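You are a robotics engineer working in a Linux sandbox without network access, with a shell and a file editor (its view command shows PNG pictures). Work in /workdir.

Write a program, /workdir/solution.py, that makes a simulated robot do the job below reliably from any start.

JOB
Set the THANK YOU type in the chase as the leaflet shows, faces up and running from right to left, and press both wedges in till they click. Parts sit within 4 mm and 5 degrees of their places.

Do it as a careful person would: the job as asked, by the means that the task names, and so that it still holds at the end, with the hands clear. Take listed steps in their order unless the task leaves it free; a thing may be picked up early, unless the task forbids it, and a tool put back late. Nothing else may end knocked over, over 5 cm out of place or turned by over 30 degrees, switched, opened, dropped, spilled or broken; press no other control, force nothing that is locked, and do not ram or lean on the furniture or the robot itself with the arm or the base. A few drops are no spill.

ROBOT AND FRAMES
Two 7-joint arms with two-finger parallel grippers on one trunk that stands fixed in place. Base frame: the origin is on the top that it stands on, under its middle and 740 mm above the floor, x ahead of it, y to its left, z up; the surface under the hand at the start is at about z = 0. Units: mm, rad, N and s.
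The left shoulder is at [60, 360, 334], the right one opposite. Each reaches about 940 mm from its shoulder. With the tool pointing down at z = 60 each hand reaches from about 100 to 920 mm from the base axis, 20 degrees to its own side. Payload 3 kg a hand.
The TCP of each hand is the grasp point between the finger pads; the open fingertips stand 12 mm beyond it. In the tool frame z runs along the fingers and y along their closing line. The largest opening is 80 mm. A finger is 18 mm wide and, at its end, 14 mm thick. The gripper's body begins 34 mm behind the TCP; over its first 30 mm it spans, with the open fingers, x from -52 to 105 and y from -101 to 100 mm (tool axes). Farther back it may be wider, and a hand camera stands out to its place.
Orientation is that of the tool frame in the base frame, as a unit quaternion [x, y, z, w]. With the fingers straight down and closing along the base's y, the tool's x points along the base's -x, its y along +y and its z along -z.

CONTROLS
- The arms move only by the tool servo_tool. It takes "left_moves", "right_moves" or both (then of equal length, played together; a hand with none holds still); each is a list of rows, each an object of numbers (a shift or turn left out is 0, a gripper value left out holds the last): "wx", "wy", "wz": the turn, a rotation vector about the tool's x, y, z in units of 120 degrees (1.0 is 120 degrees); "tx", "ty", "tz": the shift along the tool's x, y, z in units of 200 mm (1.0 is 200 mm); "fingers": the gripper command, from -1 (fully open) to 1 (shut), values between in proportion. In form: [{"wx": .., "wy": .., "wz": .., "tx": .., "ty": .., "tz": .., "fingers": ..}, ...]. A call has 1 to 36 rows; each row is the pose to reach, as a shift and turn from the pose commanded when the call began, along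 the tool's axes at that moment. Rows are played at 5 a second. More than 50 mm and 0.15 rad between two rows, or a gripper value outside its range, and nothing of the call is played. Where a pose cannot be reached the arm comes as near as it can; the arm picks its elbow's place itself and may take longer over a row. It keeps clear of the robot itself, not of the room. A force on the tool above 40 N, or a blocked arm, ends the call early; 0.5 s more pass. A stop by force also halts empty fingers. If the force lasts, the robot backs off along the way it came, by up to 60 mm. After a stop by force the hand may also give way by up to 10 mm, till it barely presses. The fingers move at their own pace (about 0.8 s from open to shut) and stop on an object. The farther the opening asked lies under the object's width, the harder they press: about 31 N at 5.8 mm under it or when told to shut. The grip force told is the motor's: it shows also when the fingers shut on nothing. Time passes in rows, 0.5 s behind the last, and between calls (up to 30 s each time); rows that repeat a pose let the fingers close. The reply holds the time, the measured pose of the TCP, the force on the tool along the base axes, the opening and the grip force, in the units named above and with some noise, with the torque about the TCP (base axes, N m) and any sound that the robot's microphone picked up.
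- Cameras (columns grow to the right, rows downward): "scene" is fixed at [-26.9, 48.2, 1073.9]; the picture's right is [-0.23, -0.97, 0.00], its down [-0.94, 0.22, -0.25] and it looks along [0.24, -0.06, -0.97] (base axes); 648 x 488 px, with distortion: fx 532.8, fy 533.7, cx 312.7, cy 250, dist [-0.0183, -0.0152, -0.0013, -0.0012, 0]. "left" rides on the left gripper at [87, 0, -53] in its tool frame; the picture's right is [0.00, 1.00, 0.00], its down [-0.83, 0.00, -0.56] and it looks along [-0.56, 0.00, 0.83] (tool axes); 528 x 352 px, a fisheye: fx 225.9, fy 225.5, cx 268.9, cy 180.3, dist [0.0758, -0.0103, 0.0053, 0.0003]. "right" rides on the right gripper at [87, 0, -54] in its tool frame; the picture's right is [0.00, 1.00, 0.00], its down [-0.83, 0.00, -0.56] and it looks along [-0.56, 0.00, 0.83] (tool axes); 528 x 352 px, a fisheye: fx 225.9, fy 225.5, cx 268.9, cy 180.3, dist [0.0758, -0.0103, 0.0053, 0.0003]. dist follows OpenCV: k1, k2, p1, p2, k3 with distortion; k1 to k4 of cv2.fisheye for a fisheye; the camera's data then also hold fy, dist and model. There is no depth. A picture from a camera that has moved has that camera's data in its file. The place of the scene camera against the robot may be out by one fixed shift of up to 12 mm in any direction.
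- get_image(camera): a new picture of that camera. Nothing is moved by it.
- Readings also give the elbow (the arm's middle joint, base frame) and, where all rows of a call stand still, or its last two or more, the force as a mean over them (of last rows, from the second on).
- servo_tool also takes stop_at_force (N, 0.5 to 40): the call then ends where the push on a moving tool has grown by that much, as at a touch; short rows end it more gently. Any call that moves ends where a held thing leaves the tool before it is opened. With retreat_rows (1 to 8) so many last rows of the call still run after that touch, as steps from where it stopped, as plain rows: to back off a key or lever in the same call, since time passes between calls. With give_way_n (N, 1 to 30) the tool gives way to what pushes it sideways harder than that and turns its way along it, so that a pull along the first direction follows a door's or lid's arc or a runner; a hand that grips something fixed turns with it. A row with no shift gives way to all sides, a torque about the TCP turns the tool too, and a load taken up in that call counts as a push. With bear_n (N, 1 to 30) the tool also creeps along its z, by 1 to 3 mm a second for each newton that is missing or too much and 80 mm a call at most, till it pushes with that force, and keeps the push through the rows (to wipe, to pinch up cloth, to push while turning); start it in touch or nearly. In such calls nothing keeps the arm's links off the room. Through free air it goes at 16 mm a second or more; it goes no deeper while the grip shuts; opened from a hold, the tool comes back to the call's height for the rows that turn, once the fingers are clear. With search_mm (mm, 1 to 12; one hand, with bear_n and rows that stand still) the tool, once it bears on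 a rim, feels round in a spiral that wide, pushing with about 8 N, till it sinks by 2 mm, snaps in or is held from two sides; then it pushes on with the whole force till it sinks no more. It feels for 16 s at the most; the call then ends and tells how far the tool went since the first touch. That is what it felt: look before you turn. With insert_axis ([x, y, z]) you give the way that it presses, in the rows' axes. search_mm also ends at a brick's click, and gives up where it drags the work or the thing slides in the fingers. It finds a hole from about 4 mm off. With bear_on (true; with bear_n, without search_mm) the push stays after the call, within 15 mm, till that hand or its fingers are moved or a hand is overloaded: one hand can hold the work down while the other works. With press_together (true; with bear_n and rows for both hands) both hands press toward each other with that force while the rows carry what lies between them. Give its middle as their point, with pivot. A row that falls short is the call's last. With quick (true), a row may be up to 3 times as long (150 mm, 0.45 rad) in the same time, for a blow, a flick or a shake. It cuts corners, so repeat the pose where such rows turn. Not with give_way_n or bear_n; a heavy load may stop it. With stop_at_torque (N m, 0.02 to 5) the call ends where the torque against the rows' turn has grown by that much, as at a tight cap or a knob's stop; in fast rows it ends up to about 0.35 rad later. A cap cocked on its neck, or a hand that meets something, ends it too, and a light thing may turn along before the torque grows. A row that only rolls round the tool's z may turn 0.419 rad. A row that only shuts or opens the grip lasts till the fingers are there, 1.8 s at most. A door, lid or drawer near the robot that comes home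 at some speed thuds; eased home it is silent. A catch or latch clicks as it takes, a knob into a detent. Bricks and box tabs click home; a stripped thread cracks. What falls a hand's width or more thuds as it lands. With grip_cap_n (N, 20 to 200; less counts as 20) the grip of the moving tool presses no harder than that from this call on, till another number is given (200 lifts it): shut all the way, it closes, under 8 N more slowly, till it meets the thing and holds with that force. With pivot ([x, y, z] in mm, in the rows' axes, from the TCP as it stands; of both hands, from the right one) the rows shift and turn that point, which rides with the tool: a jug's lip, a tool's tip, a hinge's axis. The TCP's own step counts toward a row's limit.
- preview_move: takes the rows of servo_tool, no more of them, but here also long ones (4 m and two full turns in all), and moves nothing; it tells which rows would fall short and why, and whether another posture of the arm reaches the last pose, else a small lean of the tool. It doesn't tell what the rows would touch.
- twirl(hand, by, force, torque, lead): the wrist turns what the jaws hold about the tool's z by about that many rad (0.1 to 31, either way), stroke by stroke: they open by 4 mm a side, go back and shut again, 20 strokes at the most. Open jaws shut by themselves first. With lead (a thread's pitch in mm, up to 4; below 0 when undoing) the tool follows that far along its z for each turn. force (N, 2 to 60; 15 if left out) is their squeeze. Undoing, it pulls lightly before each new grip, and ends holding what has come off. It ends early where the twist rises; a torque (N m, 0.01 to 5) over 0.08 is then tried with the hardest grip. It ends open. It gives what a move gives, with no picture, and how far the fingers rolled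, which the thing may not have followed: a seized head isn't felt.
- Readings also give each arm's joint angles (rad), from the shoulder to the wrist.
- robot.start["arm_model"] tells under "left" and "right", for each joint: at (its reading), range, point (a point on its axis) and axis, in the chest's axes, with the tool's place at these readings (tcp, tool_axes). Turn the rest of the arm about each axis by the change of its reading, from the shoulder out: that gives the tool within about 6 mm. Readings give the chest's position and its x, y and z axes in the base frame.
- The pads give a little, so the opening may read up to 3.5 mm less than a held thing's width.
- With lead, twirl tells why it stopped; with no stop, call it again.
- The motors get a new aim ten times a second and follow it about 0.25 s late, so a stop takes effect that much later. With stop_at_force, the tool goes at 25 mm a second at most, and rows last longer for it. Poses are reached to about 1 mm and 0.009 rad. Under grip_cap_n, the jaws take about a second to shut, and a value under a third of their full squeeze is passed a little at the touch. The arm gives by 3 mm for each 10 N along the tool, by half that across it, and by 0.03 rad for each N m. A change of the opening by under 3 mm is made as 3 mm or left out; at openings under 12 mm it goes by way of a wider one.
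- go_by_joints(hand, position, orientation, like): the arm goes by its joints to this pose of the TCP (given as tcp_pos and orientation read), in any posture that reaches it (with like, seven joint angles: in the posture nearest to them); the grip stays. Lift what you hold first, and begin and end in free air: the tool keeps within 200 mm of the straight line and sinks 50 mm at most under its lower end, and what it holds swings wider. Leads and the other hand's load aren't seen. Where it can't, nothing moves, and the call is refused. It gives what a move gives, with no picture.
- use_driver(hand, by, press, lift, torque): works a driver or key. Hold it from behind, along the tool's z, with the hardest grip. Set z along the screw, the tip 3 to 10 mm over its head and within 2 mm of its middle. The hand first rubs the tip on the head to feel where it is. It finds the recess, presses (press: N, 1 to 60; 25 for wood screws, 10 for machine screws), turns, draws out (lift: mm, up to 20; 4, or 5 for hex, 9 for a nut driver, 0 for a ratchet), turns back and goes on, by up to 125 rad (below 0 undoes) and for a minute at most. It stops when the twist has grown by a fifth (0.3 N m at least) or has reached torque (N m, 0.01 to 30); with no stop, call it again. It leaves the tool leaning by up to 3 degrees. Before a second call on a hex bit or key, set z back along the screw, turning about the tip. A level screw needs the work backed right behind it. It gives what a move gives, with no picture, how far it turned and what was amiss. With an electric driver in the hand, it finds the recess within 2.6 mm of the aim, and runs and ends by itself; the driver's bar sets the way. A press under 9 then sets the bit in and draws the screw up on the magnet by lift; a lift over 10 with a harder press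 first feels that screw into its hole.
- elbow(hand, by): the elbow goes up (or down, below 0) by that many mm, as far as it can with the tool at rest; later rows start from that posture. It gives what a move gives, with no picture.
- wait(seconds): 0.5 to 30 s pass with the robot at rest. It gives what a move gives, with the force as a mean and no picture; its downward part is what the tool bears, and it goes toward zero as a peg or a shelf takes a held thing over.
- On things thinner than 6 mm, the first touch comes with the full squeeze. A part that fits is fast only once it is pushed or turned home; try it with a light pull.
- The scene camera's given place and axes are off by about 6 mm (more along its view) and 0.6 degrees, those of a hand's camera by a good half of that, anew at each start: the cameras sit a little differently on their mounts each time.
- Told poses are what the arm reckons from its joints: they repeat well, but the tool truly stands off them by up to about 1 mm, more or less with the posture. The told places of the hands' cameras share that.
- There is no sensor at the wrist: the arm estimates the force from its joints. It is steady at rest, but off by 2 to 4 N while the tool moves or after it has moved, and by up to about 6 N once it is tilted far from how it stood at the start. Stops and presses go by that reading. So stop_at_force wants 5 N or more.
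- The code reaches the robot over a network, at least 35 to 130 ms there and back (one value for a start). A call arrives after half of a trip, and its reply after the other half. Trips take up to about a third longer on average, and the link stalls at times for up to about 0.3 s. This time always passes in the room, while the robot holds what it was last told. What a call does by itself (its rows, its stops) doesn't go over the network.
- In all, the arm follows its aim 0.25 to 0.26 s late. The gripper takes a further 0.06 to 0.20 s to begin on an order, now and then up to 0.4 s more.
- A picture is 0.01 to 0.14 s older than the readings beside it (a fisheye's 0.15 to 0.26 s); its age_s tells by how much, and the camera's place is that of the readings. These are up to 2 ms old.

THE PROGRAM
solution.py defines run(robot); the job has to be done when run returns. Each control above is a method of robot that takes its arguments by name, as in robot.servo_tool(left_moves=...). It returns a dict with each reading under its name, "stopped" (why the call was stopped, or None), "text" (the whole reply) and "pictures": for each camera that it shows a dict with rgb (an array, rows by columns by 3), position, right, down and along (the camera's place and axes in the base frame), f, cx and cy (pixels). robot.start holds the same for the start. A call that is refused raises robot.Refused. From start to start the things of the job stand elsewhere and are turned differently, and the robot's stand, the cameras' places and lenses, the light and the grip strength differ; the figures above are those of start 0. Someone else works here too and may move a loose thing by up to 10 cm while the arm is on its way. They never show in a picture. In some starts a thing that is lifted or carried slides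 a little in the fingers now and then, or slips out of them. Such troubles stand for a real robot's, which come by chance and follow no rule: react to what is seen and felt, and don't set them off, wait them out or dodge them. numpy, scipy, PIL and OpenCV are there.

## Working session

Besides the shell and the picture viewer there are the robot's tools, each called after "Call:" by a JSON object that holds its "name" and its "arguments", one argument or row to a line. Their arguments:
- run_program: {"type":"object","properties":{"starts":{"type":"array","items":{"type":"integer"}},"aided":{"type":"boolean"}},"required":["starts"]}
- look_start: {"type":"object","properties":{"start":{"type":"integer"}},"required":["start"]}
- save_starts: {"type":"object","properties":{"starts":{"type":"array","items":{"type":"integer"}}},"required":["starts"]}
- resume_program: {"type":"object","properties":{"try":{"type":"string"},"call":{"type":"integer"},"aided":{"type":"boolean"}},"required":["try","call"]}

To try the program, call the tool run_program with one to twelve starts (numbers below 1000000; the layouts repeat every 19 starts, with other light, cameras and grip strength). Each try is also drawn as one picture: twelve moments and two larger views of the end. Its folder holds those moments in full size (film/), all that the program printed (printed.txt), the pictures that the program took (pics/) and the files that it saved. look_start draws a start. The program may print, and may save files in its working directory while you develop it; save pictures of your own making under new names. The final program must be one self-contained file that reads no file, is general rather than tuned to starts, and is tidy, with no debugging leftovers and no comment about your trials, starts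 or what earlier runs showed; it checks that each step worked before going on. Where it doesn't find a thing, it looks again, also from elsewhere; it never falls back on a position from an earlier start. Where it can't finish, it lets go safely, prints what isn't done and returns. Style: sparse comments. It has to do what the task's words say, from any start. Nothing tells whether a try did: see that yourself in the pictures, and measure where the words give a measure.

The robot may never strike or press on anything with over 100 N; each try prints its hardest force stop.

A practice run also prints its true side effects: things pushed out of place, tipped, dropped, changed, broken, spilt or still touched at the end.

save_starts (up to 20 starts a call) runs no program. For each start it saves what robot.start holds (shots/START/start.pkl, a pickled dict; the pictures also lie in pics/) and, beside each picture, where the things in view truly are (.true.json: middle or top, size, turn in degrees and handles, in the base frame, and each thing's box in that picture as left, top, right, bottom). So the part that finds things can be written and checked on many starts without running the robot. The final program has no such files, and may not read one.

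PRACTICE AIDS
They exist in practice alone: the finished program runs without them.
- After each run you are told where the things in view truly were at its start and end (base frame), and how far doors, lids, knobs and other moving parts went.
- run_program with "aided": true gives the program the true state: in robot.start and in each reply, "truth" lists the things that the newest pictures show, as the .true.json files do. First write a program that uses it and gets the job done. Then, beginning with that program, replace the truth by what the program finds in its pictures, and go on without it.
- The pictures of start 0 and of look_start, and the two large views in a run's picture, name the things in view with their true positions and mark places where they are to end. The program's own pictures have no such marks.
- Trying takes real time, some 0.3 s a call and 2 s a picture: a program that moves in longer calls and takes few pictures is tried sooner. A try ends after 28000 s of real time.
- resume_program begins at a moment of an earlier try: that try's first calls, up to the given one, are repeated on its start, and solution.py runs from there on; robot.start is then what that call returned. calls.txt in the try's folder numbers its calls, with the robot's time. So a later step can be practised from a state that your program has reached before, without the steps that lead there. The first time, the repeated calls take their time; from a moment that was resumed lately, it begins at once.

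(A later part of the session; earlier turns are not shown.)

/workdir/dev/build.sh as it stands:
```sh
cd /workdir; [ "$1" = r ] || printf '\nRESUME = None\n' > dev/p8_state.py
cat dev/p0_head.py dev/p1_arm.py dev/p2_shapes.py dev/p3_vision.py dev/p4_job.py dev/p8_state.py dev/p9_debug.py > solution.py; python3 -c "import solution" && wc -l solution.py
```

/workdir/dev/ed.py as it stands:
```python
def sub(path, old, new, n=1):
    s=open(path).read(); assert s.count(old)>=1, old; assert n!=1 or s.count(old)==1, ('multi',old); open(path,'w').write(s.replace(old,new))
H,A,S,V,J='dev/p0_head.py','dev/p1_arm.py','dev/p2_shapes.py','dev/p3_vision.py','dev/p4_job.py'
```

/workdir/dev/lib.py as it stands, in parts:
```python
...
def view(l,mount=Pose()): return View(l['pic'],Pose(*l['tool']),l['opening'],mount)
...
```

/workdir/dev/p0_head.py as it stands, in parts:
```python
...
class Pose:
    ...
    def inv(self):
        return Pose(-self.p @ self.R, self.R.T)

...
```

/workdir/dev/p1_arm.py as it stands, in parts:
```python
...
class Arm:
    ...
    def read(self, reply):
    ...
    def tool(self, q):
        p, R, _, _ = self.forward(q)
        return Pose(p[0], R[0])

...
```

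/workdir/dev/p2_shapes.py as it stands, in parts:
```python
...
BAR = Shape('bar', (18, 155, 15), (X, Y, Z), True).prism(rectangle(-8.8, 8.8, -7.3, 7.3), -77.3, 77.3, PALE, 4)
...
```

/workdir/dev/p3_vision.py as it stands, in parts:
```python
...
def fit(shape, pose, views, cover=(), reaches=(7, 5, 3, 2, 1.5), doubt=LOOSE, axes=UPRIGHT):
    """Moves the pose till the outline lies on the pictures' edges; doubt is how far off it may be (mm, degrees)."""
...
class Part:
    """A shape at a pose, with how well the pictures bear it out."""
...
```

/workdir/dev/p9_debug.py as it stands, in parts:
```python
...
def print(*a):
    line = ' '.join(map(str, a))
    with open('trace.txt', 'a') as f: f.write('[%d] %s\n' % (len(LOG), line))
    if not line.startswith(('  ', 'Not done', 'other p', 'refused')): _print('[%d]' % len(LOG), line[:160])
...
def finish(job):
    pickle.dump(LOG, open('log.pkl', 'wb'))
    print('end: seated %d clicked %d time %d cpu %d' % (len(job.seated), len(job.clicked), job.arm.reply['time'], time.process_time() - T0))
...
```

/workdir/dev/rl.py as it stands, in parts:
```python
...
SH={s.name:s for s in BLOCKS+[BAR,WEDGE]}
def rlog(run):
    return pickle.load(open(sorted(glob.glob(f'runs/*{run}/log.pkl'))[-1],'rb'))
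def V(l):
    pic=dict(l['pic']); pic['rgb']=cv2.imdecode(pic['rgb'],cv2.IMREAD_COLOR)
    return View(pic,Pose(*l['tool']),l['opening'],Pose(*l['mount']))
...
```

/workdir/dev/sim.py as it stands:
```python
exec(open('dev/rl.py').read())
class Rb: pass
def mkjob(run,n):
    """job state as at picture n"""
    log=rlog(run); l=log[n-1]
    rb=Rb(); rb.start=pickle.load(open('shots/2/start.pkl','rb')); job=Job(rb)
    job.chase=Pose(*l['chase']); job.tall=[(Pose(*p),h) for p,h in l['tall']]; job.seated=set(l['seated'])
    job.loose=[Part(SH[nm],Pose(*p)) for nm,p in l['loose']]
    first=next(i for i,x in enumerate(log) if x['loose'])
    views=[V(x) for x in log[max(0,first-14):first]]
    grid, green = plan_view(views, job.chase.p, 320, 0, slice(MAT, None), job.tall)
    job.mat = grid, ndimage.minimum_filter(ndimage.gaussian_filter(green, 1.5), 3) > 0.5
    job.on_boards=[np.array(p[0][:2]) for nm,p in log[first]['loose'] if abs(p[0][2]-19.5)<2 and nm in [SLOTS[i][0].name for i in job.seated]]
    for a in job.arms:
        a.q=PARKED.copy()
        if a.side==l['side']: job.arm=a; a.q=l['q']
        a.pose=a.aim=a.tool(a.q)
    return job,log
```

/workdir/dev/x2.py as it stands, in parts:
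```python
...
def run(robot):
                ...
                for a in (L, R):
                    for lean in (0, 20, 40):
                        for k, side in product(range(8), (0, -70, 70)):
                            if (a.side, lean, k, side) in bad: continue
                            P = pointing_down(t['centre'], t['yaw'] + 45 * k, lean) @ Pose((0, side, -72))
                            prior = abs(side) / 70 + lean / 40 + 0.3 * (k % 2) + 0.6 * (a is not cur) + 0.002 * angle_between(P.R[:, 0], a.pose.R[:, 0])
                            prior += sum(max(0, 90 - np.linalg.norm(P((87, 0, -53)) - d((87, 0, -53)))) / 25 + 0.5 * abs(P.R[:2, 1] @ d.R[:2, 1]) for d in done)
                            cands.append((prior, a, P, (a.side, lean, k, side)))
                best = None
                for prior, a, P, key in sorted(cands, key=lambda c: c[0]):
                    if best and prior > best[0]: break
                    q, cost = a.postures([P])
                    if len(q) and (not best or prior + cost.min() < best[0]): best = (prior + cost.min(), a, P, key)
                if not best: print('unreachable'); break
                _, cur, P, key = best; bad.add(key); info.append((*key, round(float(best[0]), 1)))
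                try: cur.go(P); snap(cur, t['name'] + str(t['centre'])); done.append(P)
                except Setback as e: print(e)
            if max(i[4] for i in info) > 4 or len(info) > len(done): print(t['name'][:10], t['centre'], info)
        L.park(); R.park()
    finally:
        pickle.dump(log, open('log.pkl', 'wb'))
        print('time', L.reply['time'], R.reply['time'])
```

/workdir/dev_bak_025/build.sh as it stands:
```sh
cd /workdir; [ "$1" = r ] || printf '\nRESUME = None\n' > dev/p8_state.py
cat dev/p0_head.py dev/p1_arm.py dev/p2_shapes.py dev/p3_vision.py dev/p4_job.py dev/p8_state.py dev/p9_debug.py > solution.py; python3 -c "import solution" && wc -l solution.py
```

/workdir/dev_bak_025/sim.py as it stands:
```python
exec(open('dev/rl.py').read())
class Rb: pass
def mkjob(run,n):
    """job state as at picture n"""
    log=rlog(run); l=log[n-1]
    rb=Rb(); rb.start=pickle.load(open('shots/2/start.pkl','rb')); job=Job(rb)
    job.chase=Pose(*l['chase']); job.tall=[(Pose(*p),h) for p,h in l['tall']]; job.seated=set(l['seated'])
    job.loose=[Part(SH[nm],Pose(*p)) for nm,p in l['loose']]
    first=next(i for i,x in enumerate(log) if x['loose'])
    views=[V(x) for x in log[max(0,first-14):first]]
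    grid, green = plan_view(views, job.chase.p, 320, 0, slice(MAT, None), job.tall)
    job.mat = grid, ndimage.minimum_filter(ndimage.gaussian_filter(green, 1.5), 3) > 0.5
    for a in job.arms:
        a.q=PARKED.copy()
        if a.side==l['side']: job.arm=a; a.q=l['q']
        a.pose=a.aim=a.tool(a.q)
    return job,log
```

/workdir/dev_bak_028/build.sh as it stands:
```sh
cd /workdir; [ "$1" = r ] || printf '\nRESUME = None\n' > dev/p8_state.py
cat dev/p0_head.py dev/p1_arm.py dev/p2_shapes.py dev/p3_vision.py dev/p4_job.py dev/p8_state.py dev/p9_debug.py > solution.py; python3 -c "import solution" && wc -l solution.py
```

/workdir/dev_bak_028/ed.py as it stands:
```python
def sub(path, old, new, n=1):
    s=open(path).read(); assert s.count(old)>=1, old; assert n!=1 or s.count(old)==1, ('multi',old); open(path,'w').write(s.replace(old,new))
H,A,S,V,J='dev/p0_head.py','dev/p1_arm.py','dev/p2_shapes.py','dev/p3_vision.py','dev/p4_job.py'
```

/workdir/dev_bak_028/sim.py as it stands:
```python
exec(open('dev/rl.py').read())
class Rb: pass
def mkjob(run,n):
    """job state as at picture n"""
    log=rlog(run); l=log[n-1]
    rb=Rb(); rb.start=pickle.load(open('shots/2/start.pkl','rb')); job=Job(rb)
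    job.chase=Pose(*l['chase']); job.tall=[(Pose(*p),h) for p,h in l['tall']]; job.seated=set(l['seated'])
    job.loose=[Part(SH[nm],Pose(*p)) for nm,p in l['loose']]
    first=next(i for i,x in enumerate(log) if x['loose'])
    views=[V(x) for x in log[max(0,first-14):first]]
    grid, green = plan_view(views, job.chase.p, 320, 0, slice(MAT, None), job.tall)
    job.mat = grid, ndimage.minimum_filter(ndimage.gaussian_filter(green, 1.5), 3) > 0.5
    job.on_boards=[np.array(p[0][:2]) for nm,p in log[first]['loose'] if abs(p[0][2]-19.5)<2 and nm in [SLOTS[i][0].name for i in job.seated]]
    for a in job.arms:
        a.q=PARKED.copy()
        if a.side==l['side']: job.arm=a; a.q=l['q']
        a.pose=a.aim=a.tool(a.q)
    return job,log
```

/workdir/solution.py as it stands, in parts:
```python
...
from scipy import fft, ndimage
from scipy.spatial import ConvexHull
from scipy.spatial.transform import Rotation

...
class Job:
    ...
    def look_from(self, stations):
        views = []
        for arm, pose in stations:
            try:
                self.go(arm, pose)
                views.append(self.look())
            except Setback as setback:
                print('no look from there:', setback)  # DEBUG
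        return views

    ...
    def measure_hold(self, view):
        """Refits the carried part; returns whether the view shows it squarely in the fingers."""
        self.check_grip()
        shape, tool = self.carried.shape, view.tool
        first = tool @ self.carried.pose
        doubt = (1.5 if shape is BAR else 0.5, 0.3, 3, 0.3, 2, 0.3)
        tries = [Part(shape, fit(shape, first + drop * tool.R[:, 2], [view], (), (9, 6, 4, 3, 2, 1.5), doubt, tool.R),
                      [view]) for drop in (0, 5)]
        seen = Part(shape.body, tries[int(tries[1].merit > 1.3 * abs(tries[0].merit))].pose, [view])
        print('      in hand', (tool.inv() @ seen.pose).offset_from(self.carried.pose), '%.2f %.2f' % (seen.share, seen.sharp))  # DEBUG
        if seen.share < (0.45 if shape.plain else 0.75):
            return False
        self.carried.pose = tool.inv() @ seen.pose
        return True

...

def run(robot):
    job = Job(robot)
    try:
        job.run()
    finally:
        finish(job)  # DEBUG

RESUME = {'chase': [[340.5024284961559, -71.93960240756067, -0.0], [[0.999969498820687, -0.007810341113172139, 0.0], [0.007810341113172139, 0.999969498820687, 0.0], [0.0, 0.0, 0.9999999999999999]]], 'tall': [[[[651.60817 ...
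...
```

```bash
cd /workdir; sh dev/build.sh; cat > dev/t36.py <<'E'
import sys,glob
sys.argv=sys.argv[:1]
exec(open('dev/sim.py').read())
n=0
for run in sorted(glob.glob('runs/028*')+glob.glob('runs/033*')+glob.glob('runs/035*')):
    run=run[5:]
    try: log=rlog(run)
    except Exception as e: print(run,e); continue
    for i,l in enumerate(log):
        if not l['carried']: continue
        shape=SH[l['carried'][0]]; view=V(l); tool=view.tool
        first=tool@Pose(*l['carried'][1])
        doubt = (1.5 if shape is BAR else 0.5, 0.3, 3, 0.3, 2, 0.3)
        drops=(0,5,12)
        tries=[Part(shape, fit(shape, first + drop * tool.R[:, 2], [view], (), (9, 6, 4, 3, 2, 1.5), doubt, tool.R),[view]) for drop in drops]
        k=int(tries[1].merit > 1.3 * abs(tries[0].merit)); n+=1
        if tries[2].merit>1.0*abs(tries[k].merit) or tries[k].sharp<0.35:
            print(run,i+1,shape.name,k,' | '.join('%.1f m%d sh%.2f sp%.2f'%(((tool.inv()@t.pose).p-(tool.inv()@first).p)[2],t.merit,t.share,t.sharp) for t in tries))
print(n)
E
python3 dev/t36.py
```

```text
1772 solution.py
028_start21 33 H 0 -0.5 m239 sh0.93 sp0.34 | -0.4 m252 sh0.93 sp0.34 | 12.4 m0 sh-0.17 sp0.09
028_start21 48 K 0 0.7 m332 sh0.95 sp0.30 | 0.9 m321 sh0.95 sp0.29 | 9.7 m8 sh0.26 sp0.08
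028_start21 58 heart 0 -1.1 m261 sh0.61 sp0.23 | -1.0 m259 sh0.61 sp0.22 | 12.2 m-9 sh-0.02 sp0.05
028_start21 63 Y 0 -0.7 m236 sh0.85 sp0.34 | 6.4 m11 sh0.43 sp0.13 | 8.3 m5 sh0.33 sp0.11
028_start21 94 flower 0 0.3 m314 sh0.64 sp0.25 | 0.3 m314 sh0.64 sp0.25 | 11.7 m24 sh0.06 sp0.04
028_start21 99 bar 0 0.6 m435 sh0.72 sp0.34 | 1.4 m445 sh0.73 sp0.33 | 7.4 m418 sh0.74 sp0.21
028_start22 33 H 0 0.5 m163 sh0.89 sp0.21 | 0.6 m159 sh0.88 sp0.20 | 12.0 m0 sh-0.03 sp0.08
028_start22 48 K 0 -0.7 m244 sh0.93 sp0.20 | 6.4 m10 sh0.38 sp0.04 | 14.0 m0 sh-0.05 sp0.05
028_start22 58 heart 0 -1.0 m264 sh0.63 sp0.21 | -0.6 m265 sh0.65 sp0.20 | 11.5 m-4 sh-0.01 sp0.04
028_start22 63 Y 0 -0.9 m226 sh0.86 sp0.33 | 6.9 m11 sh0.46 sp0.11 | 10.2 m0 sh0.22 sp0.07
028_start22 68 O 0 -1.8 m145 sh0.90 sp0.32 | 8.9 m2 sh0.35 sp0.12 | 9.0 m2 sh0.36 sp0.12
028_start22 78 flower 0 0.0 m259 sh0.69 sp0.16 | 3.7 m177 sh0.56 sp0.06 | 11.2 m73 sh0.19 sp0.05
028_start22 83 bar 0 -0.3 m787 sh0.84 sp0.46 | -0.3 m773 sh0.83 sp0.45 | 0.4 m791 sh0.84 sp0.44
028_start23 38 A 0 0.3 m332 sh0.93 sp0.33 | 0.3 m333 sh0.93 sp0.33 | 13.7 m0 sh0.05 sp0.06
028_start23 43 N 0 -0.1 m176 sh0.94 sp0.26 | 6.5 m3 sh0.42 sp0.01 | 12.1 m0 sh-0.02 sp0.06
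028_start23 48 K 0 0.0 m290 sh0.95 sp0.27 | 0.2 m292 sh0.95 sp0.27 | 11.7 m2 sh0.25 sp0.05
028_start23 63 Y 0 -1.0 m203 sh0.81 sp0.28 | 6.5 m16 sh0.51 sp0.14 | 7.6 m14 sh0.50 sp0.15
028_start23 68 O 0 -0.5 m141 sh0.91 sp0.27 | 5.0 m3 sh0.62 sp0.05 | 14.3 m0 sh0.21 sp0.06
028_start23 73 U 1 -1.8 m1 sh0.61 sp0.10 | 6.3 m228 sh0.90 sp0.29 | 16.0 m1 sh0.26 sp0.12
028_start23 78 flower 0 -0.9 m262 sh0.64 sp0.21 | 5.2 m156 sh0.46 sp0.04 | 11.2 m113 sh0.29 sp0.05
028_start23 83 bar 0 0.8 m457 sh0.73 sp0.34 | 1.7 m443 sh0.73 sp0.32 | 3.0 m452 sh0.74 sp0.31
028_start24 38 H 0 -1.2 m250 sh0.92 sp0.35 | 4.0 m17 sh0.46 sp0.08 | 12.1 m0 sh-0.18 sp0.10
028_start24 43 A 0 -0.5 m401 sh0.92 sp0.33 | -0.4 m403 sh0.92 sp0.33 | 11.3 m0 sh-0.02 sp0.07
028_start24 48 N 0 -1.0 m218 sh0.92 sp0.33 | 6.3 m1 sh0.25 sp0.09 | 11.3 m0 sh-0.12 sp0.09
028_start24 53 K 0 -0.5 m151 sh0.94 sp0.28 | 6.2 m46 sh0.69 sp0.15 | 11.6 m12 sh0.50 sp0.10
028_start24 58 bar 0 -1.1 m584 sh0.72 sp0.47 | 0.1 m608 sh0.74 sp0.48 | 0.7 m604 sh0.75 sp0.47
028_start24 63 heart 0 -0.6 m188 sh0.40 sp0.25 | -0.4 m191 sh0.40 sp0.24 | 14.2 m-103 sh-0.22 sp0.05
028_start24 68 Y 0 -1.7 m255 sh0.77 sp0.28 | 6.1 m10 sh0.44 sp0.14 | 7.2 m4 sh0.31 sp0.14
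028_start24 77 O 0 -0.8 m168 sh0.89 sp0.28 | 4.7 m3 sh0.54 sp0.05 | 9.9 m1 sh0.22 sp0.11
028_start24 86 U 0 -0.7 m192 sh0.87 sp0.31 | 8.5 m1 sh0.16 sp0.13 | 8.7 m1 sh0.16 sp0.13
028_start24 91 flower 0 -0.0 m245 sh0.57 sp0.19 | 0.2 m246 sh0.58 sp0.18 | 12.9 m17 sh0.04 sp0.04
028_start24 96 bar 0 -0.2 m429 sh0.68 sp0.36 | 1.0 m439 sh0.69 sp0.35 | 3.2 m442 sh0.68 sp0.32
028_start26 33 H 0 -0.6 m222 sh0.93 sp0.28 | 11.4 m0 sh0.02 sp0.08 | 11.6 m0 sh0.04 sp0.08
028_start26 54 K 0 -0.4 m311 sh0.94 sp0.32 | -0.4 m312 sh0.94 sp0.32 | 9.6 m0 sh0.06 sp0.07
028_start26 59 bar 0 -1.4 m1238 sh0.99 sp0.58 | -1.1 m1433 sh0.99 sp0.70 | -0.9 m1341 sh0.99 sp0.63
028_start26 79 U 0 -0.2 m238 sh0.94 sp0.33 | -0.2 m238 sh0.94 sp0.34 | 8.5 m0 sh0.15 sp0.12
028_start28 38 A 0 0.4 m355 sh0.93 sp0.34 | 0.6 m362 sh0.93 sp0.35 | 9.3 m0 sh0.17 sp0.05
028_start28 67 heart 0 -1.0 m256 sh0.54 sp0.27 | -0.8 m253 sh0.54 sp0.26 | 12.7 m-54 sh-0.13 sp0.04
028_start28 72 Y 0 -0.1 m293 sh0.84 sp0.34 | 7.2 m10 sh0.35 sp0.11 | 8.9 m4 sh0.26 sp0.11
028_start28 91 flower 0 1.0 m324 sh0.60 sp0.28 | 1.2 m323 sh0.61 sp0.28 | 14.2 m2 sh0.01 sp0.05
028_start28 96 bar 0 -0.9 m464 sh0.72 sp0.36 | 0.2 m510 sh0.74 sp0.40 | 1.5 m478 sh0.75 sp0.33
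028_start31 38 A 0 0.0 m322 sh0.94 sp0.29 | 0.2 m314 sh0.94 sp0.28 | 13.0 m0 sh-0.03 sp0.03
028_start31 43 N 0 -0.3 m191 sh0.94 sp0.34 | 6.6 m4 sh0.37 sp0.08 | 10.3 m0 sh0.07 sp0.10
028_start31 65 heart 0 -0.4 m268 sh0.63 sp0.25 | -0.1 m274 sh0.64 sp0.25 | 12.4 m25 sh0.07 sp0.04
028_start31 85 O 0 -1.8 m172 sh0.91 sp0.31 | 8.2 m2 sh0.33 sp0.09 | 13.0 m0 sh0.03 sp0.06
028_start33 33 H 0 -1.5 m213 sh0.93 sp0.31 | 3.9 m5 sh0.39 sp0.08 | 10.7 m0 sh-0.15 sp0.11
028_start33 43 N 0 -0.8 m186 sh0.91 sp0.32 | 6.3 m4 sh0.29 sp0.08 | 11.0 m0 sh-0.11 sp0.08
028_start33 62 heart 0 -1.5 m233 sh0.54 sp0.24 | -1.3 m237 sh0.55 sp0.24 | 12.3 m-52 sh-0.12 sp0.06
028_start33 78 O 0 -2.6 m116 sh0.66 sp0.18 | 7.8 m0 sh0.20 sp0.07 | 8.2 m0 sh0.19 sp0.09
028_start33 88 O 0 -0.6 m153 sh0.90 sp0.29 | 5.2 m1 sh0.45 sp0.05 | 15.0 m0 sh-0.14 sp0.06
028_start33 98 U 0 -0.7 m133 sh0.95 sp0.25 | 5.0 m10 sh0.69 sp0.14 | 8.2 m3 sh0.60 sp0.11
028_start33 109 flower 0 -1.0 m283 sh0.65 sp0.21 | -0.9 m286 sh0.66 sp0.22 | 11.4 m-3 sh-0.01 sp0.03
028_start33 114 bar 0 -0.3 m411 sh0.68 sp0.35 | 0.0 m410 sh0.69 sp0.33 | 1.4 m419 sh0.71 sp0.30
028_start34 43 N 0 -0.3 m211 sh0.94 sp0.33 | 5.9 m3 sh0.45 sp0.09 | 10.9 m1 sh0.15 sp0.09
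028_start34 53 bar 0 -0.4 m587 sh0.77 sp0.44 | 0.6 m580 sh0.78 sp0.40 | 1.4 m616 sh0.78 sp0.44
028_start34 58 heart 0 -0.3 m287 sh0.65 sp0.24 | -0.2 m292 sh0.66 sp0.25 | 12.3 m8 sh0.02 sp0.04
028_start34 85 O 0 1.0 m149 sh0.93 sp0.28 | 1.0 m144 sh0.93 sp0.27 | 10.4 m5 sh0.41 sp0.11
028_start34 95 flower 0 -0.4 m312 sh0.70 sp0.23 | 5.8 m123 sh0.34 sp0.07 | 11.3 m49 sh0.13 sp0.06
028_start34 100 bar 0 0.6 m578 sh0.77 sp0.42 | 1.1 m591 sh0.78 sp0.43 | 2.2 m594 sh0.78 sp0.42
028_start34 118 wedge 0 4.9 m1200 sh1.00 sp0.95 | 5.0 m1210 sh1.00 sp0.95 | 5.1 m1214 sh1.00 sp0.95
028_start35 37 H 0 0.2 m231 sh0.95 sp0.34 | 0.5 m243 sh0.95 sp0.34 | 11.3 m0 sh-0.01 sp0.10
028_start35 52 K 0 -0.3 m278 sh0.95 sp0.30 | -0.2 m280 sh0.95 sp0.30 | 10.9 m0 sh0.01 sp0.04
028_start35 62 heart 0 -1.2 m258 sh0.64 sp0.23 | -1.0 m261 sh0.65 sp0.24 | 10.9 m11 sh0.03 sp0.05
028_start35 67 Y 0 -0.7 m161 sh0.86 sp0.34 | 6.2 m10 sh0.39 sp0.14 | 9.9 m0 sh0.11 sp0.08
028_start35 72 O 0 -1.0 m158 sh0.93 sp0.29 | 8.1 m2 sh0.38 sp0.12 | 8.2 m2 sh0.39 sp0.12
028_start35 81 U 0 -1.3 m143 sh0.94 sp0.27 | 6.6 m1 sh0.38 sp0.14 | 11.7 m0 sh-0.03 sp0.08
028_start36 28 T 0 -0.5 m158 sh0.88 sp0.29 | 6.7 m23 sh0.49 sp0.27 | 16.4 m0 sh0.01 sp0.09
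028_start36 38 A 0 -1.7 m342 sh0.91 sp0.34 | 5.7 m7 sh0.43 sp0.12 | 12.5 m0 sh-0.00 sp0.10
028_start36 43 N 0 -0.6 m179 sh0.93 sp0.26 | 5.9 m2 sh0.31 sp0.07 | 11.5 m0 sh-0.01 sp0.06
028_start36 52 K 0 -0.9 m294 sh0.93 sp0.32 | 8.0 m16 sh0.35 sp0.11 | 8.2 m16 sh0.36 sp0.13
028_start36 73 heart 0 0.2 m273 sh0.58 sp0.25 | 0.4 m275 sh0.59 sp0.24 | 13.7 m-54 sh-0.13 sp0.04
028_start36 78 Y 0 2.4 m239 sh0.75 sp0.28 | 2.5 m246 sh0.75 sp0.29 | 11.1 m9 sh0.39 sp0.11
028_start36 83 O 0 -0.5 m141 sh0.86 sp0.19 | 9.4 m3 sh0.32 sp0.11 | 9.6 m3 sh0.33 sp0.10
028_start36 93 flower 0 -1.0 m269 sh0.74 sp0.16 | 4.4 m183 sh0.60 sp0.04 | 16.2 m88 sh0.21 sp0.06
028_start36 98 bar 0 -1.2 m364 sh0.65 sp0.36 | -0.2 m365 sh0.64 sp0.36 | 2.8 m399 sh0.68 sp0.36
028_start36 165 wedge 0 -0.5 m436 sh0.96 sp0.25 | -0.6 m416 sh0.94 sp0.26 | 12.1 m67 sh0.40 sp0.05
028_start37 28 T 0 1.9 m396 sh0.82 sp0.32 | 2.1 m399 sh0.82 sp0.33 | 10.3 m5 sh0.26 sp0.20
028_start37 65 H 0 -0.5 m254 sh0.93 sp0.33 | -0.3 m256 sh0.94 sp0.33 | 11.8 m0 sh-0.12 sp0.11
028_start37 95 N 0 -0.1 m970 sh0.87 sp0.62 | -0.1 m975 sh0.87 sp0.63 | -0.0 m974 sh0.87 sp0.63
028_start37 108 K 0 -1.8 m328 sh0.92 sp0.35 | 7.7 m6 sh0.19 sp0.14 | 13.5 m0 sh-0.21 sp0.08
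028_start37 124 bar 0 -1.5 m400 sh0.67 sp0.40 | -0.3 m392 sh0.67 sp0.40 | 3.2 m410 sh0.70 sp0.37
028_start37 129 heart 0 -1.2 m264 sh0.58 sp0.25 | -1.0 m264 sh0.59 sp0.24 | 11.9 m-32 sh-0.08 sp0.06
028_start37 143 O 0 -1.3 m145 sh0.90 sp0.24 | 8.3 m0 sh0.18 sp0.12 | 13.3 m0 sh-0.08 sp0.08
028_start37 153 flower 0 -0.3 m355 sh0.67 sp0.31 | -0.2 m354 sh0.68 sp0.30 | 10.5 m26 sh0.07 sp0.06
028_start37 158 bar 0 -0.7 m425 sh0.66 sp0.44 | -0.6 m422 sh0.66 sp0.44 | 0.2 m437 sh0.67 sp0.45
033_start19 65 K 0 4.2 m72 sh0.70 sp0.27 | 4.3 m67 sh0.69 sp0.26 | 4.4 m67 sh0.70 sp0.26
033_start19 79 heart 0 -0.7 m234 sh0.46 sp0.28 | -0.4 m233 sh0.47 sp0.27 | 14.3 m-88 sh-0.19 sp0.05
033_start19 123 flower 0 -0.6 m333 sh0.75 sp0.23 | 5.4 m159 sh0.45 sp0.07 | 10.3 m82 sh0.22 sp0.05
033_start39 66 heart 0 -0.6 m269 sh0.55 sp0.27 | -0.1 m276 sh0.58 sp0.26 | 13.0 m-61 sh-0.14 sp0.05
033_start39 85 U 0 0.1 m175 sh0.93 sp0.34 | 8.1 m0 sh0.26 sp0.14 | 8.3 m0 sh0.28 sp0.14
033_start39 90 flower 0 -0.7 m300 sh0.69 sp0.22 | -0.6 m300 sh0.69 sp0.22 | 10.9 m20 sh0.05 sp0.06
033_start39 95 bar 0 0.2 m878 sh0.79 sp0.59 | 1.0 m908 sh0.79 sp0.61 | 2.2 m951 sh0.81 sp0.62
033_start40 58 heart 0 -1.0 m302 sh0.69 sp0.22 | 6.4 m93 sh0.26 sp0.05 | 12.0 m13 sh0.03 sp0.04
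033_start40 63 Y 0 -0.6 m296 sh0.90 sp0.35 | 8.0 m3 sh0.40 sp0.10 | 10.8 m0 sh0.23 sp0.10
033_start40 78 flower 0 -0.5 m456 sh0.78 sp0.34 | 5.9 m181 sh0.48 sp0.07 | 10.6 m109 sh0.28 sp0.07
033_start40 83 bar 0 0.4 m609 sh0.80 sp0.36 | 1.3 m592 sh0.81 sp0.33 | 3.2 m642 sh0.82 sp0.35
033_start41 33 H 0 -0.1 m184 sh0.92 sp0.24 | -0.1 m183 sh0.93 sp0.24 | 12.3 m0 sh-0.19 sp0.06
033_start41 66 heart 0 -0.5 m225 sh0.55 sp0.23 | -0.4 m227 sh0.55 sp0.23 | 13.0 m-46 sh-0.12 sp0.04
033_start41 71 Y 0 -0.1 m235 sh0.83 sp0.34 | 7.3 m12 sh0.38 sp0.12 | 9.3 m6 sh0.29 sp0.11
033_start41 76 O 0 0.6 m138 sh0.93 sp0.28 | 1.0 m124 sh0.93 sp0.28 | 14.7 m0 sh-0.08 sp0.05
033_start41 86 flower 0 -0.3 m252 sh0.72 sp0.16 | -0.0 m243 sh0.72 sp0.15 | 11.1 m24 sh0.07 sp0.05
033_start41 91 bar 0 1.7 m761 sh0.83 sp0.40 | 2.8 m757 sh0.84 sp0.39 | 3.2 m782 sh0.84 sp0.41
033_start42 65 H 0 0.1 m254 sh0.94 sp0.35 | 8.2 m5 sh0.38 sp0.11 | 11.4 m0 sh0.20 sp0.11
033_start42 70 A 0 -1.4 m350 sh0.94 sp0.35 | 5.5 m4 sh0.52 sp0.09 | 11.7 m0 sh0.22 sp0.07
033_start42 75 N 0 -0.5 m209 sh0.94 sp0.33 | 7.3 m4 sh0.45 sp0.10 | 10.2 m2 sh0.24 sp0.10
033_start42 80 K 0 -1.0 m300 sh0.95 sp0.32 | 6.7 m16 sh0.59 sp0.10 | 12.4 m2 sh0.35 sp0.07
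033_start43 43 N 0 -0.5 m219 sh0.91 sp0.33 | -0.4 m216 sh0.91 sp0.32 | 12.9 m0 sh-0.17 sp0.06
033_start43 48 K 0 -0.0 m237 sh0.94 sp0.27 | 7.1 m29 sh0.66 sp0.14 | 12.9 m6 sh0.31 sp0.10
033_start43 58 bar 0 0.3 m539 sh0.69 sp0.51 | 1.0 m563 sh0.70 sp0.52 | 1.6 m576 sh0.70 sp0.53
033_start43 63 heart 0 -0.7 m272 sh0.48 sp0.33 | -0.5 m273 sh0.49 sp0.32 | 7.4 m22 sh0.05 sp0.09
033_start43 68 Y 0 -0.2 m252 sh0.76 sp0.31 | 7.7 m11 sh0.34 sp0.15 | 7.9 m10 sh0.34 sp0.14
033_start43 77 O 0 -0.8 m188 sh0.88 sp0.30 | 4.8 m1 sh0.39 sp0.06 | 9.8 m0 sh0.06 sp0.12
033_start43 86 U 0 -0.7 m187 sh0.88 sp0.27 | 8.7 m0 sh0.05 sp0.13 | 8.9 m0 sh0.06 sp0.13
033_start43 91 flower 0 -1.2 m184 sh0.53 sp0.11 | -0.9 m185 sh0.54 sp0.11 | 12.2 m-61 sh-0.15 sp0.02
033_start43 96 bar 0 0.1 m808 sh0.73 sp0.59 | 0.6 m862 sh0.74 sp0.63 | 1.1 m885 sh0.74 sp0.64
033_start45 33 H 0 0.6 m194 sh0.94 sp0.28 | 0.7 m195 sh0.94 sp0.28 | 11.9 m0 sh0.18 sp0.11
033_start45 46 A 0 -0.2 m304 sh0.93 sp0.31 | 3.9 m30 sh0.68 sp0.12 | 10.7 m0 sh0.27 sp0.05
033_start45 61 bar 0 0.3 m478 sh0.68 sp0.48 | 0.6 m473 sh0.68 sp0.47 | 1.2 m484 sh0.69 sp0.48
033_start45 66 heart 0 -1.1 m242 sh0.59 sp0.20 | -0.9 m252 sh0.60 sp0.22 | 12.0 m-7 sh-0.02 sp0.05
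033_start45 71 Y 0 -1.6 m174 sh0.78 sp0.27 | 6.3 m18 sh0.49 sp0.10 | 7.6 m18 sh0.48 sp0.13
033_start45 76 O 0 0.1 m153 sh0.93 sp0.27 | 0.2 m154 sh0.93 sp0.28 | 9.9 m4 sh0.42 sp0.11
033_start45 86 flower 0 -0.2 m242 sh0.68 sp0.16 | 6.7 m157 sh0.46 sp0.05 | 11.1 m112 sh0.32 sp0.03
033_start46 33 H 0 -1.0 m231 sh0.94 sp0.33 | -0.8 m234 sh0.94 sp0.33 | 10.9 m0 sh-0.08 sp0.12
033_start46 56 K 0 -1.6 m226 sh0.95 sp0.26 | 4.5 m55 sh0.73 sp0.16 | 8.8 m21 sh0.56 sp0.15
033_start46 66 heart 0 0.3 m302 sh0.62 sp0.28 | 0.5 m301 sh0.63 sp0.27 | 13.1 m-18 sh-0.04 sp0.06
033_start46 71 Y 0 -0.4 m249 sh0.85 sp0.30 | 7.5 m3 sh0.34 sp0.08 | 8.1 m4 sh0.32 sp0.12
033_start46 76 O 0 -0.6 m112 sh0.95 sp0.26 | 6.4 m10 sh0.65 sp0.11 | 6.8 m12 sh0.68 sp0.11
033_start46 86 flower 0 -1.9 m271 sh0.67 sp0.19 | 4.9 m89 sh0.26 sp0.06 | 10.6 m-2 sh-0.01 sp0.05
033_start47 28 T 0 -0.5 m202 sh0.86 sp0.29 | 7.6 m18 sh0.33 sp0.25 | 8.0 m17 sh0.34 sp0.20
033_start47 43 N 0 -0.8 m189 sh0.93 sp0.31 | 6.9 m1 sh0.23 sp0.05 | 10.6 m0 sh-0.08 sp0.06
033_start47 58 heart 0 -0.5 m278 sh0.61 sp0.26 | -0.4 m281 sh0.62 sp0.26 | 12.0 m8 sh0.02 sp0.07
033_start47 63 Y 0 0.2 m256 sh0.86 sp0.35 | 7.3 m18 sh0.46 sp0.14 | 8.5 m8 sh0.41 sp0.11
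033_start47 78 flower 0 0.0 m236 sh0.70 sp0.11 | 0.2 m248 sh0.70 sp0.13 | 11.2 m40 sh0.11 sp0.04
033_start47 83 bar 0 -1.0 m472 sh0.76 sp0.31 | 1.0 m505 sh0.77 sp0.33 | 2.7 m489 sh0.78 sp0.28
033_start47 121 O 0 0.6 m112 sh0.94 sp0.31 | 1.1 m106 sh0.95 sp0.31 | 10.0 m2 sh0.51 sp0.11
033_start47 185 Y 0 0.2 m69 sh0.94 sp0.39 | 5.1 m82 sh0.58 sp0.21 | 5.4 m76 sh0.60 sp0.21
033_start47 241 O 0 0.4 m147 sh0.93 sp0.33 | 0.4 m153 sh0.93 sp0.33 | 9.6 m2 sh0.31 sp0.12
033_start47 256 bar 0 -1.6 m371 sh0.70 sp0.30 | -0.1 m387 sh0.70 sp0.31 | 3.7 m373 sh0.72 sp0.23
033_start48 33 H 0 -1.0 m244 sh0.93 sp0.31 | -0.8 m240 sh0.93 sp0.30 | 12.1 m0 sh-0.12 sp0.10
033_start48 62 heart 0 0.6 m223 sh0.52 sp0.19 | 0.9 m228 sh0.53 sp0.19 | 14.3 m-95 sh-0.22 sp0.03
033_start48 67 Y 0 -0.9 m263 sh0.80 sp0.32 | 7.2 m11 sh0.43 sp0.11 | 8.3 m7 sh0.37 sp0.12
033_start48 72 O 0 -0.1 m197 sh0.90 sp0.30 | 0.0 m198 sh0.90 sp0.31 | 10.7 m2 sh0.25 sp0.10
033_start48 77 U 0 -0.7 m140 sh0.93 sp0.24 | 7.6 m1 sh0.39 sp0.17 | 12.3 m0 sh0.21 sp0.10
033_start48 86 flower 0 -0.7 m242 sh0.59 sp0.18 | 6.2 m107 sh0.28 sp0.06 | 12.6 m37 sh0.09 sp0.04
033_start48 95 bar 0 -0.3 m485 sh0.74 sp0.34 | 1.5 m559 sh0.75 sp0.42 | 2.3 m584 sh0.76 sp0.42
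033_start49 43 N 0 -2.2 m239 sh0.94 sp0.33 | 8.2 m0 sh0.08 sp0.09 | 9.7 m0 sh-0.05 sp0.08
033_start49 67 Y 0 -1.2 m279 sh0.93 sp0.24 | 7.6 m5 sh0.45 sp0.07 | 10.0 m1 sh0.25 sp0.05
033_start49 93 U 0 -0.4 m130 sh0.96 sp0.20 | 8.0 m6 sh0.70 sp0.11 | 8.4 m7 sh0.70 sp0.12
033_start49 102 flower 0 -0.8 m379 sh0.75 sp0.29 | 4.9 m142 sh0.41 sp0.06 | 9.4 m89 sh0.24 sp0.06
033_start49 122 wedge 1 -1.5 m109 sh0.65 sp0.10 | 6.3 m595 sh0.88 sp0.77 | 6.4 m605 sh0.88 sp0.78
033_start50 60 bar 0 -0.3 m584 sh0.78 sp0.39 | 0.4 m628 sh0.79 sp0.44 | 1.3 m641 sh0.79 sp0.44
033_start50 65 heart 0 -1.2 m318 sh0.60 sp0.30 | -0.8 m330 sh0.61 sp0.31 | 12.6 m-46 sh-0.11 sp0.03
033_start50 70 Y 0 -0.1 m347 sh0.87 sp0.33 | 8.4 m4 sh0.36 sp0.11 | 8.9 m5 sh0.38 sp0.13
035_start42 30 Y 0 -1.5 m196 sh0.87 sp0.20 | 5.2 m21 sh0.70 sp0.07 | 9.3 m3 sh0.53 sp0.09
035_start42 35 O 0 -0.5 m164 sh0.94 sp0.30 | 8.4 m3 sh0.50 sp0.12 | 8.5 m4 sh0.51 sp0.12
035_start42 40 U 0 -1.1 m128 sh0.96 sp0.26 | 4.1 m43 sh0.87 sp0.16 | 9.3 m2 sh0.72 sp0.03
035_start42 53 flower 0 -0.4 m245 sh0.76 sp0.09 | 5.7 m171 sh0.55 sp0.04 | 17.3 m75 sh0.17 sp0.05
035_start42 58 bar 0 -0.7 m614 sh0.79 sp0.44 | 0.2 m589 sh0.79 sp0.41 | 2.3 m617 sh0.80 sp0.40
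035_start42 67 wedge 0 -0.8 m473 sh0.95 sp0.31 | 4.0 m428 sh0.86 sp0.27 | 12.0 m148 sh0.53 sp0.16
035_start42 83 wedge 1 0.2 m148 sh0.62 sp0.12 | 5.8 m347 sh0.87 sp0.22 | 13.8 m663 sh0.96 sp0.47
035_start42 84 wedge 1 1.3 m485 sh0.90 sp0.41 | 9.8 m1049 sh0.97 sp0.86 | 9.9 m1050 sh0.97 sp0.86
471
```

```bash
cd /workdir; cat > /tmp/e.py <<'E'
exec(open('dev/ed.py').read())
sub(J,"""        tries = [Part(shape, fit(shape, first + drop * tool.R[:, 2], [view], (), (9, 6, 4, 3, 2, 1.5), doubt, tool.R),
                      [view]) for drop in (0, 5)]
        seen = Part(shape.body, tries[int(tries[1].merit > 1.3 * abs(tries[0].merit))].pose, [view])
""","""        best = None
        for slide in (0, 5, 12):
            pose = fit(shape, first + slide * tool.R[:, 2], [view], (), (9, 6, 4, 3, 2, 1.5), doubt, tool.R)
            part = Part(shape, pose, [view])
            if not best or part.merit > 1.3 * abs(best.merit):
                best = part
        seen = Part(shape.body, best.pose, [view])
""")
sub(J,"""            except Setback as setback:
                print('no look from there:', setback)  # DEBUG
""","""            except Setback as setback:
                print('No look from there:', setback)
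""")
sub(J,"""def run(robot):
    job = Job(robot)
    try:
        job.run()
    finally:
        finish(job)  # DEBUG
""","""def run(robot):
    Job(robot).run()
""")
sub(H,"from scipy.spatial import ConvexHull\n","")
open('dev/p9_debug.py','a').write('''def run(robot):
    job = Job(robot)
    try:
        job.run()
    finally:
        finish(job)
''')
E
python3 /tmp/e.py; grep -n ConvexHull dev/p*; 
cat > dev/final.py <<'E'
import re
parts=[open('/workdir/dev/%s.py'%n).read() for n in 'p0_head p1_arm p2_shapes p3_vision p4_job'.split()]
text='\n\n\n'.join('\n'.join(l.rstrip() for l in p.split('\n') if '# DEBUG' not in l).strip('\n') for p in parts)+'\n'
open('/workdir/solution.py','w').write(text)
print(len(text.split('\n')),'lines; long:',[(i+1,len(l)) for i,l in enumerate(text.split('\n')) if len(l)>120])
E
python3 dev/final.py; python3 -m pyflakes solution.py 2>&1 | head; python3 -m pycodestyle --version; cat dev/resume.py
```

```text
1705 lines; long: [(219, 124), (259, 123), (655, 131), (772, 122), (839, 127), (853, 123), (860, 130), (862, 122), (892, 124), (1026, 123), (1052, 128), (1059, 125), (1203, 135), (1284, 125), (1330, 135), (1337, 129), (1365, 123), (1393, 130), (1525, 123), (1540, 123), (1584, 126), (1591, 123)]
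python3.13: No module named pyflakes
# usage: resume.py RUN PIC  -> state after picture PIC (seated taken from the next picture)
import sys,pickle,glob,numpy as np
d=sorted(glob.glob(f'runs/*{sys.argv[1]}'))[-1]; log=pickle.load(open(d+'/log.pkl','rb')); n=int(sys.argv[2]); l=log[min(n,len(log)-1)]
L=lambda x:[L(y) for y in x] if isinstance(x,(list,tuple)) else {k:L(v) for k,v in x.items()} if isinstance(x,dict) else np.asarray(x).tolist()
S=dict(chase=L(l['chase']),tall=L(l['tall']),seated=L(l['seated']),side=log[n-1]['side'])
for x in log: S[x['side']]=L(x['mount'])
open('dev/p8_state.py','w').write('\nRESUME = %r\n'%S)
calls=[x.split() for x in open(d+'/calls.txt')]; g=[c for c in calls if 'get_image' in c]
print(d,g[n-1+len(g)-len(log)],sorted(S['seated']))
python3.13: No module named pycodestyle
```

```bash
cd /workdir; awk 'length>120 {print FILENAME":"FNR": "$0}' dev/p[0-4]* | grep -v DEBUG; python3 - <<'E'
import ast,re,collections
src=open('/workdir/solution.py').read(); t=ast.parse(src)
names=collections.Counter(re.findall(r'[A-Za-z_]\w*',src))
defs=set()
for n in ast.walk(t):
    if isinstance(n,(ast.FunctionDef,ast.ClassDef)): defs.add(n.name)
    if isinstance(n,ast.Name) and isinstance(n.ctx,ast.Store): defs.add(n.id)
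    if isinstance(n,ast.Attribute) and isinstance(n.ctx,ast.Store): defs.add(n.attr)
    if isinstance(n,ast.alias): defs.add(n.asname or n.name)
    if isinstance(n,ast.arg): defs.add(n.arg)
print('used once:',[d for d in defs if names[d]<2])
for f in ast.walk(t):
    if isinstance(f,ast.FunctionDef):
        st={n.id for n in ast.walk(f) if isinstance(n,ast.Name) and isinstance(n.ctx,ast.Store)}|{a.arg for a in f.args.args}
        ld={n.id for n in ast.walk(f) if isinstance(n,ast.Name) and isinstance(n.ctx,ast.Load)}
        u=st-ld-{'_','self'}
        if u: print(f.name,u)
at={n.attr for n in ast.walk(t) if isinstance(n,ast.Attribute) and isinstance(n.ctx,ast.Store)}-{n.attr for n in ast.walk(t) if isinstance(n,ast.Attribute) and isinstance(n.ctx,ast.Load)}
print('attrs never read',at)
E
```

```text
dev/p1_arm.py:142:                 + 0.6 * np.abs(q[:, 4]) + 3 * np.maximum(np.abs(q[:, [2, 4]]) - 1, 0).sum(1) + np.maximum(0.3 - q[:, 5], 0))
dev/p1_arm.py:182:             bulge, sag = np.linalg.norm(p - np.linspace(p[0], p[-1], 9), axis=1).max(), p[[0, -1], 2].min() - p[:, 2].min()
dev/p3_vision.py:200:                 spectra[:, row:row + len(turns)] += scene[colour][:, None] * fft.rfft2(np.float32(stamps).reshape(-1, n, n)).conj()
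dev/p3_vision.py:317:             self.sure = (self.share > (0.45 if shape.plain else 0.3) and self.sharp > (0.28 if self.share > 0.6 else 0.38)
dev/p3_vision.py:384:             found += sweep([kind for kind, b in zip(group, batches) if b == batch], views, point, radius, pitch, floors, cover)
dev/p3_vision.py:398:         return [Part(shape, fit(shape, pose, views, cover, (4, 3, 2, 1.5), doubt), views, cover) for shape, pose in trials]
dev/p3_vision.py:405:         parts += fitted([(WEDGE, parts[0].pose @ Pose(R=R)) for R in (turn(X, 180), SIDEWAYS, SIDEWAYS.T)], (30, 30, 2, 2, 2, 30))
dev/p3_vision.py:407:     return sorted((part for part in parts if part.sure and box_gap(part.pose.p, cover) > 0), key=lambda part: -part.merit)
dev/p3_vision.py:437:             found += [part for part in identify(near, point, kinds, known, floors, hints) if is_credible(part, near, parts)]
dev/p4_job.py:125:         strokes = [(-6, 5, 25), (-6, 5, 16.5), (-6, -1.6, 16.5)], [(-6, -0.7, 16.5), (-6, -0.7, rise)], [(0.2, -0.7, rise)]
dev/p4_job.py:151:         return placed(CHASE, self.chase) + [b for part in self.loose + self.in_chase() if part is not but for b in part.boxes()]
dev/p4_job.py:158:         between = [np.r_[(a + b) / 2, BOARD] for a, b in combinations(self.on_boards, 2) if 40 < np.linalg.norm(a - b) < 160]
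dev/p4_job.py:305:             askew = (abs(np.sin(np.radians(yaw + 45 * (len(views) == 1 and part.shape is WEDGE)))) * (1.5 if part.shape.plain else 0.1)
dev/p4_job.py:388:         slot = next((pose for i, (other, pose) in enumerate(SLOTS) if other is shape and i not in self.seated), Pose(20 * Z))
dev/p4_job.py:434:                     options.append((max(0, 45 - gap) / 12 + max(0, 125 - post) / 30 + cramped + inward + 1 + spot[2] / BOARD, (pose,)))
dev/p4_job.py:441:             return cheapest([(cost, (a, part, h, boxes)) for cost, h in turning[:8] for a in self.arms], self.pick_cost, 9, 2)[0]
dev/p4_job.py:469:         return cheapest([(cost, (arm, hold, down)) for cost, hold, down in moving_holds(part.shape, underside(part.pose.R))
dev/p4_job.py:499:         if seen.is_level() and abs(seen.pose.p[2] - rest_height(shape, seen.pose.R) - BOARD) < 2 and not self.is_over_chase(seen):
dev/p4_job.py:636:             return [(pose.p[0] - 2, y + np.sign(axis[2]) * 99, RIM + 5), (pose.p[0] - 2, np.sign(axis[2]) * 90.5, RIM + 5)]
dev/p4_job.py:651:         cover = placed(CHASE, chase) + [b for i in self.seated - {index} for b in placed(SLOTS[i][0], chase @ SLOTS[i][1])]
dev/p4_job.py:698:         arm.move(tools[0] + shift + 8 * Z, *[tool + shift for tool in tools], step=[5] + [1.6] * len(tools), stop_at_force=22)
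dev/p4_job.py:705:         part = self.inspect(min(strays, key=lambda p: p.pose.p @ (1, -0.2, -3))) if strays else self.fetch(SLOTS[index][0])
used once: ['__call__', '__add__', '__matmul__']
attrs never read set()
```

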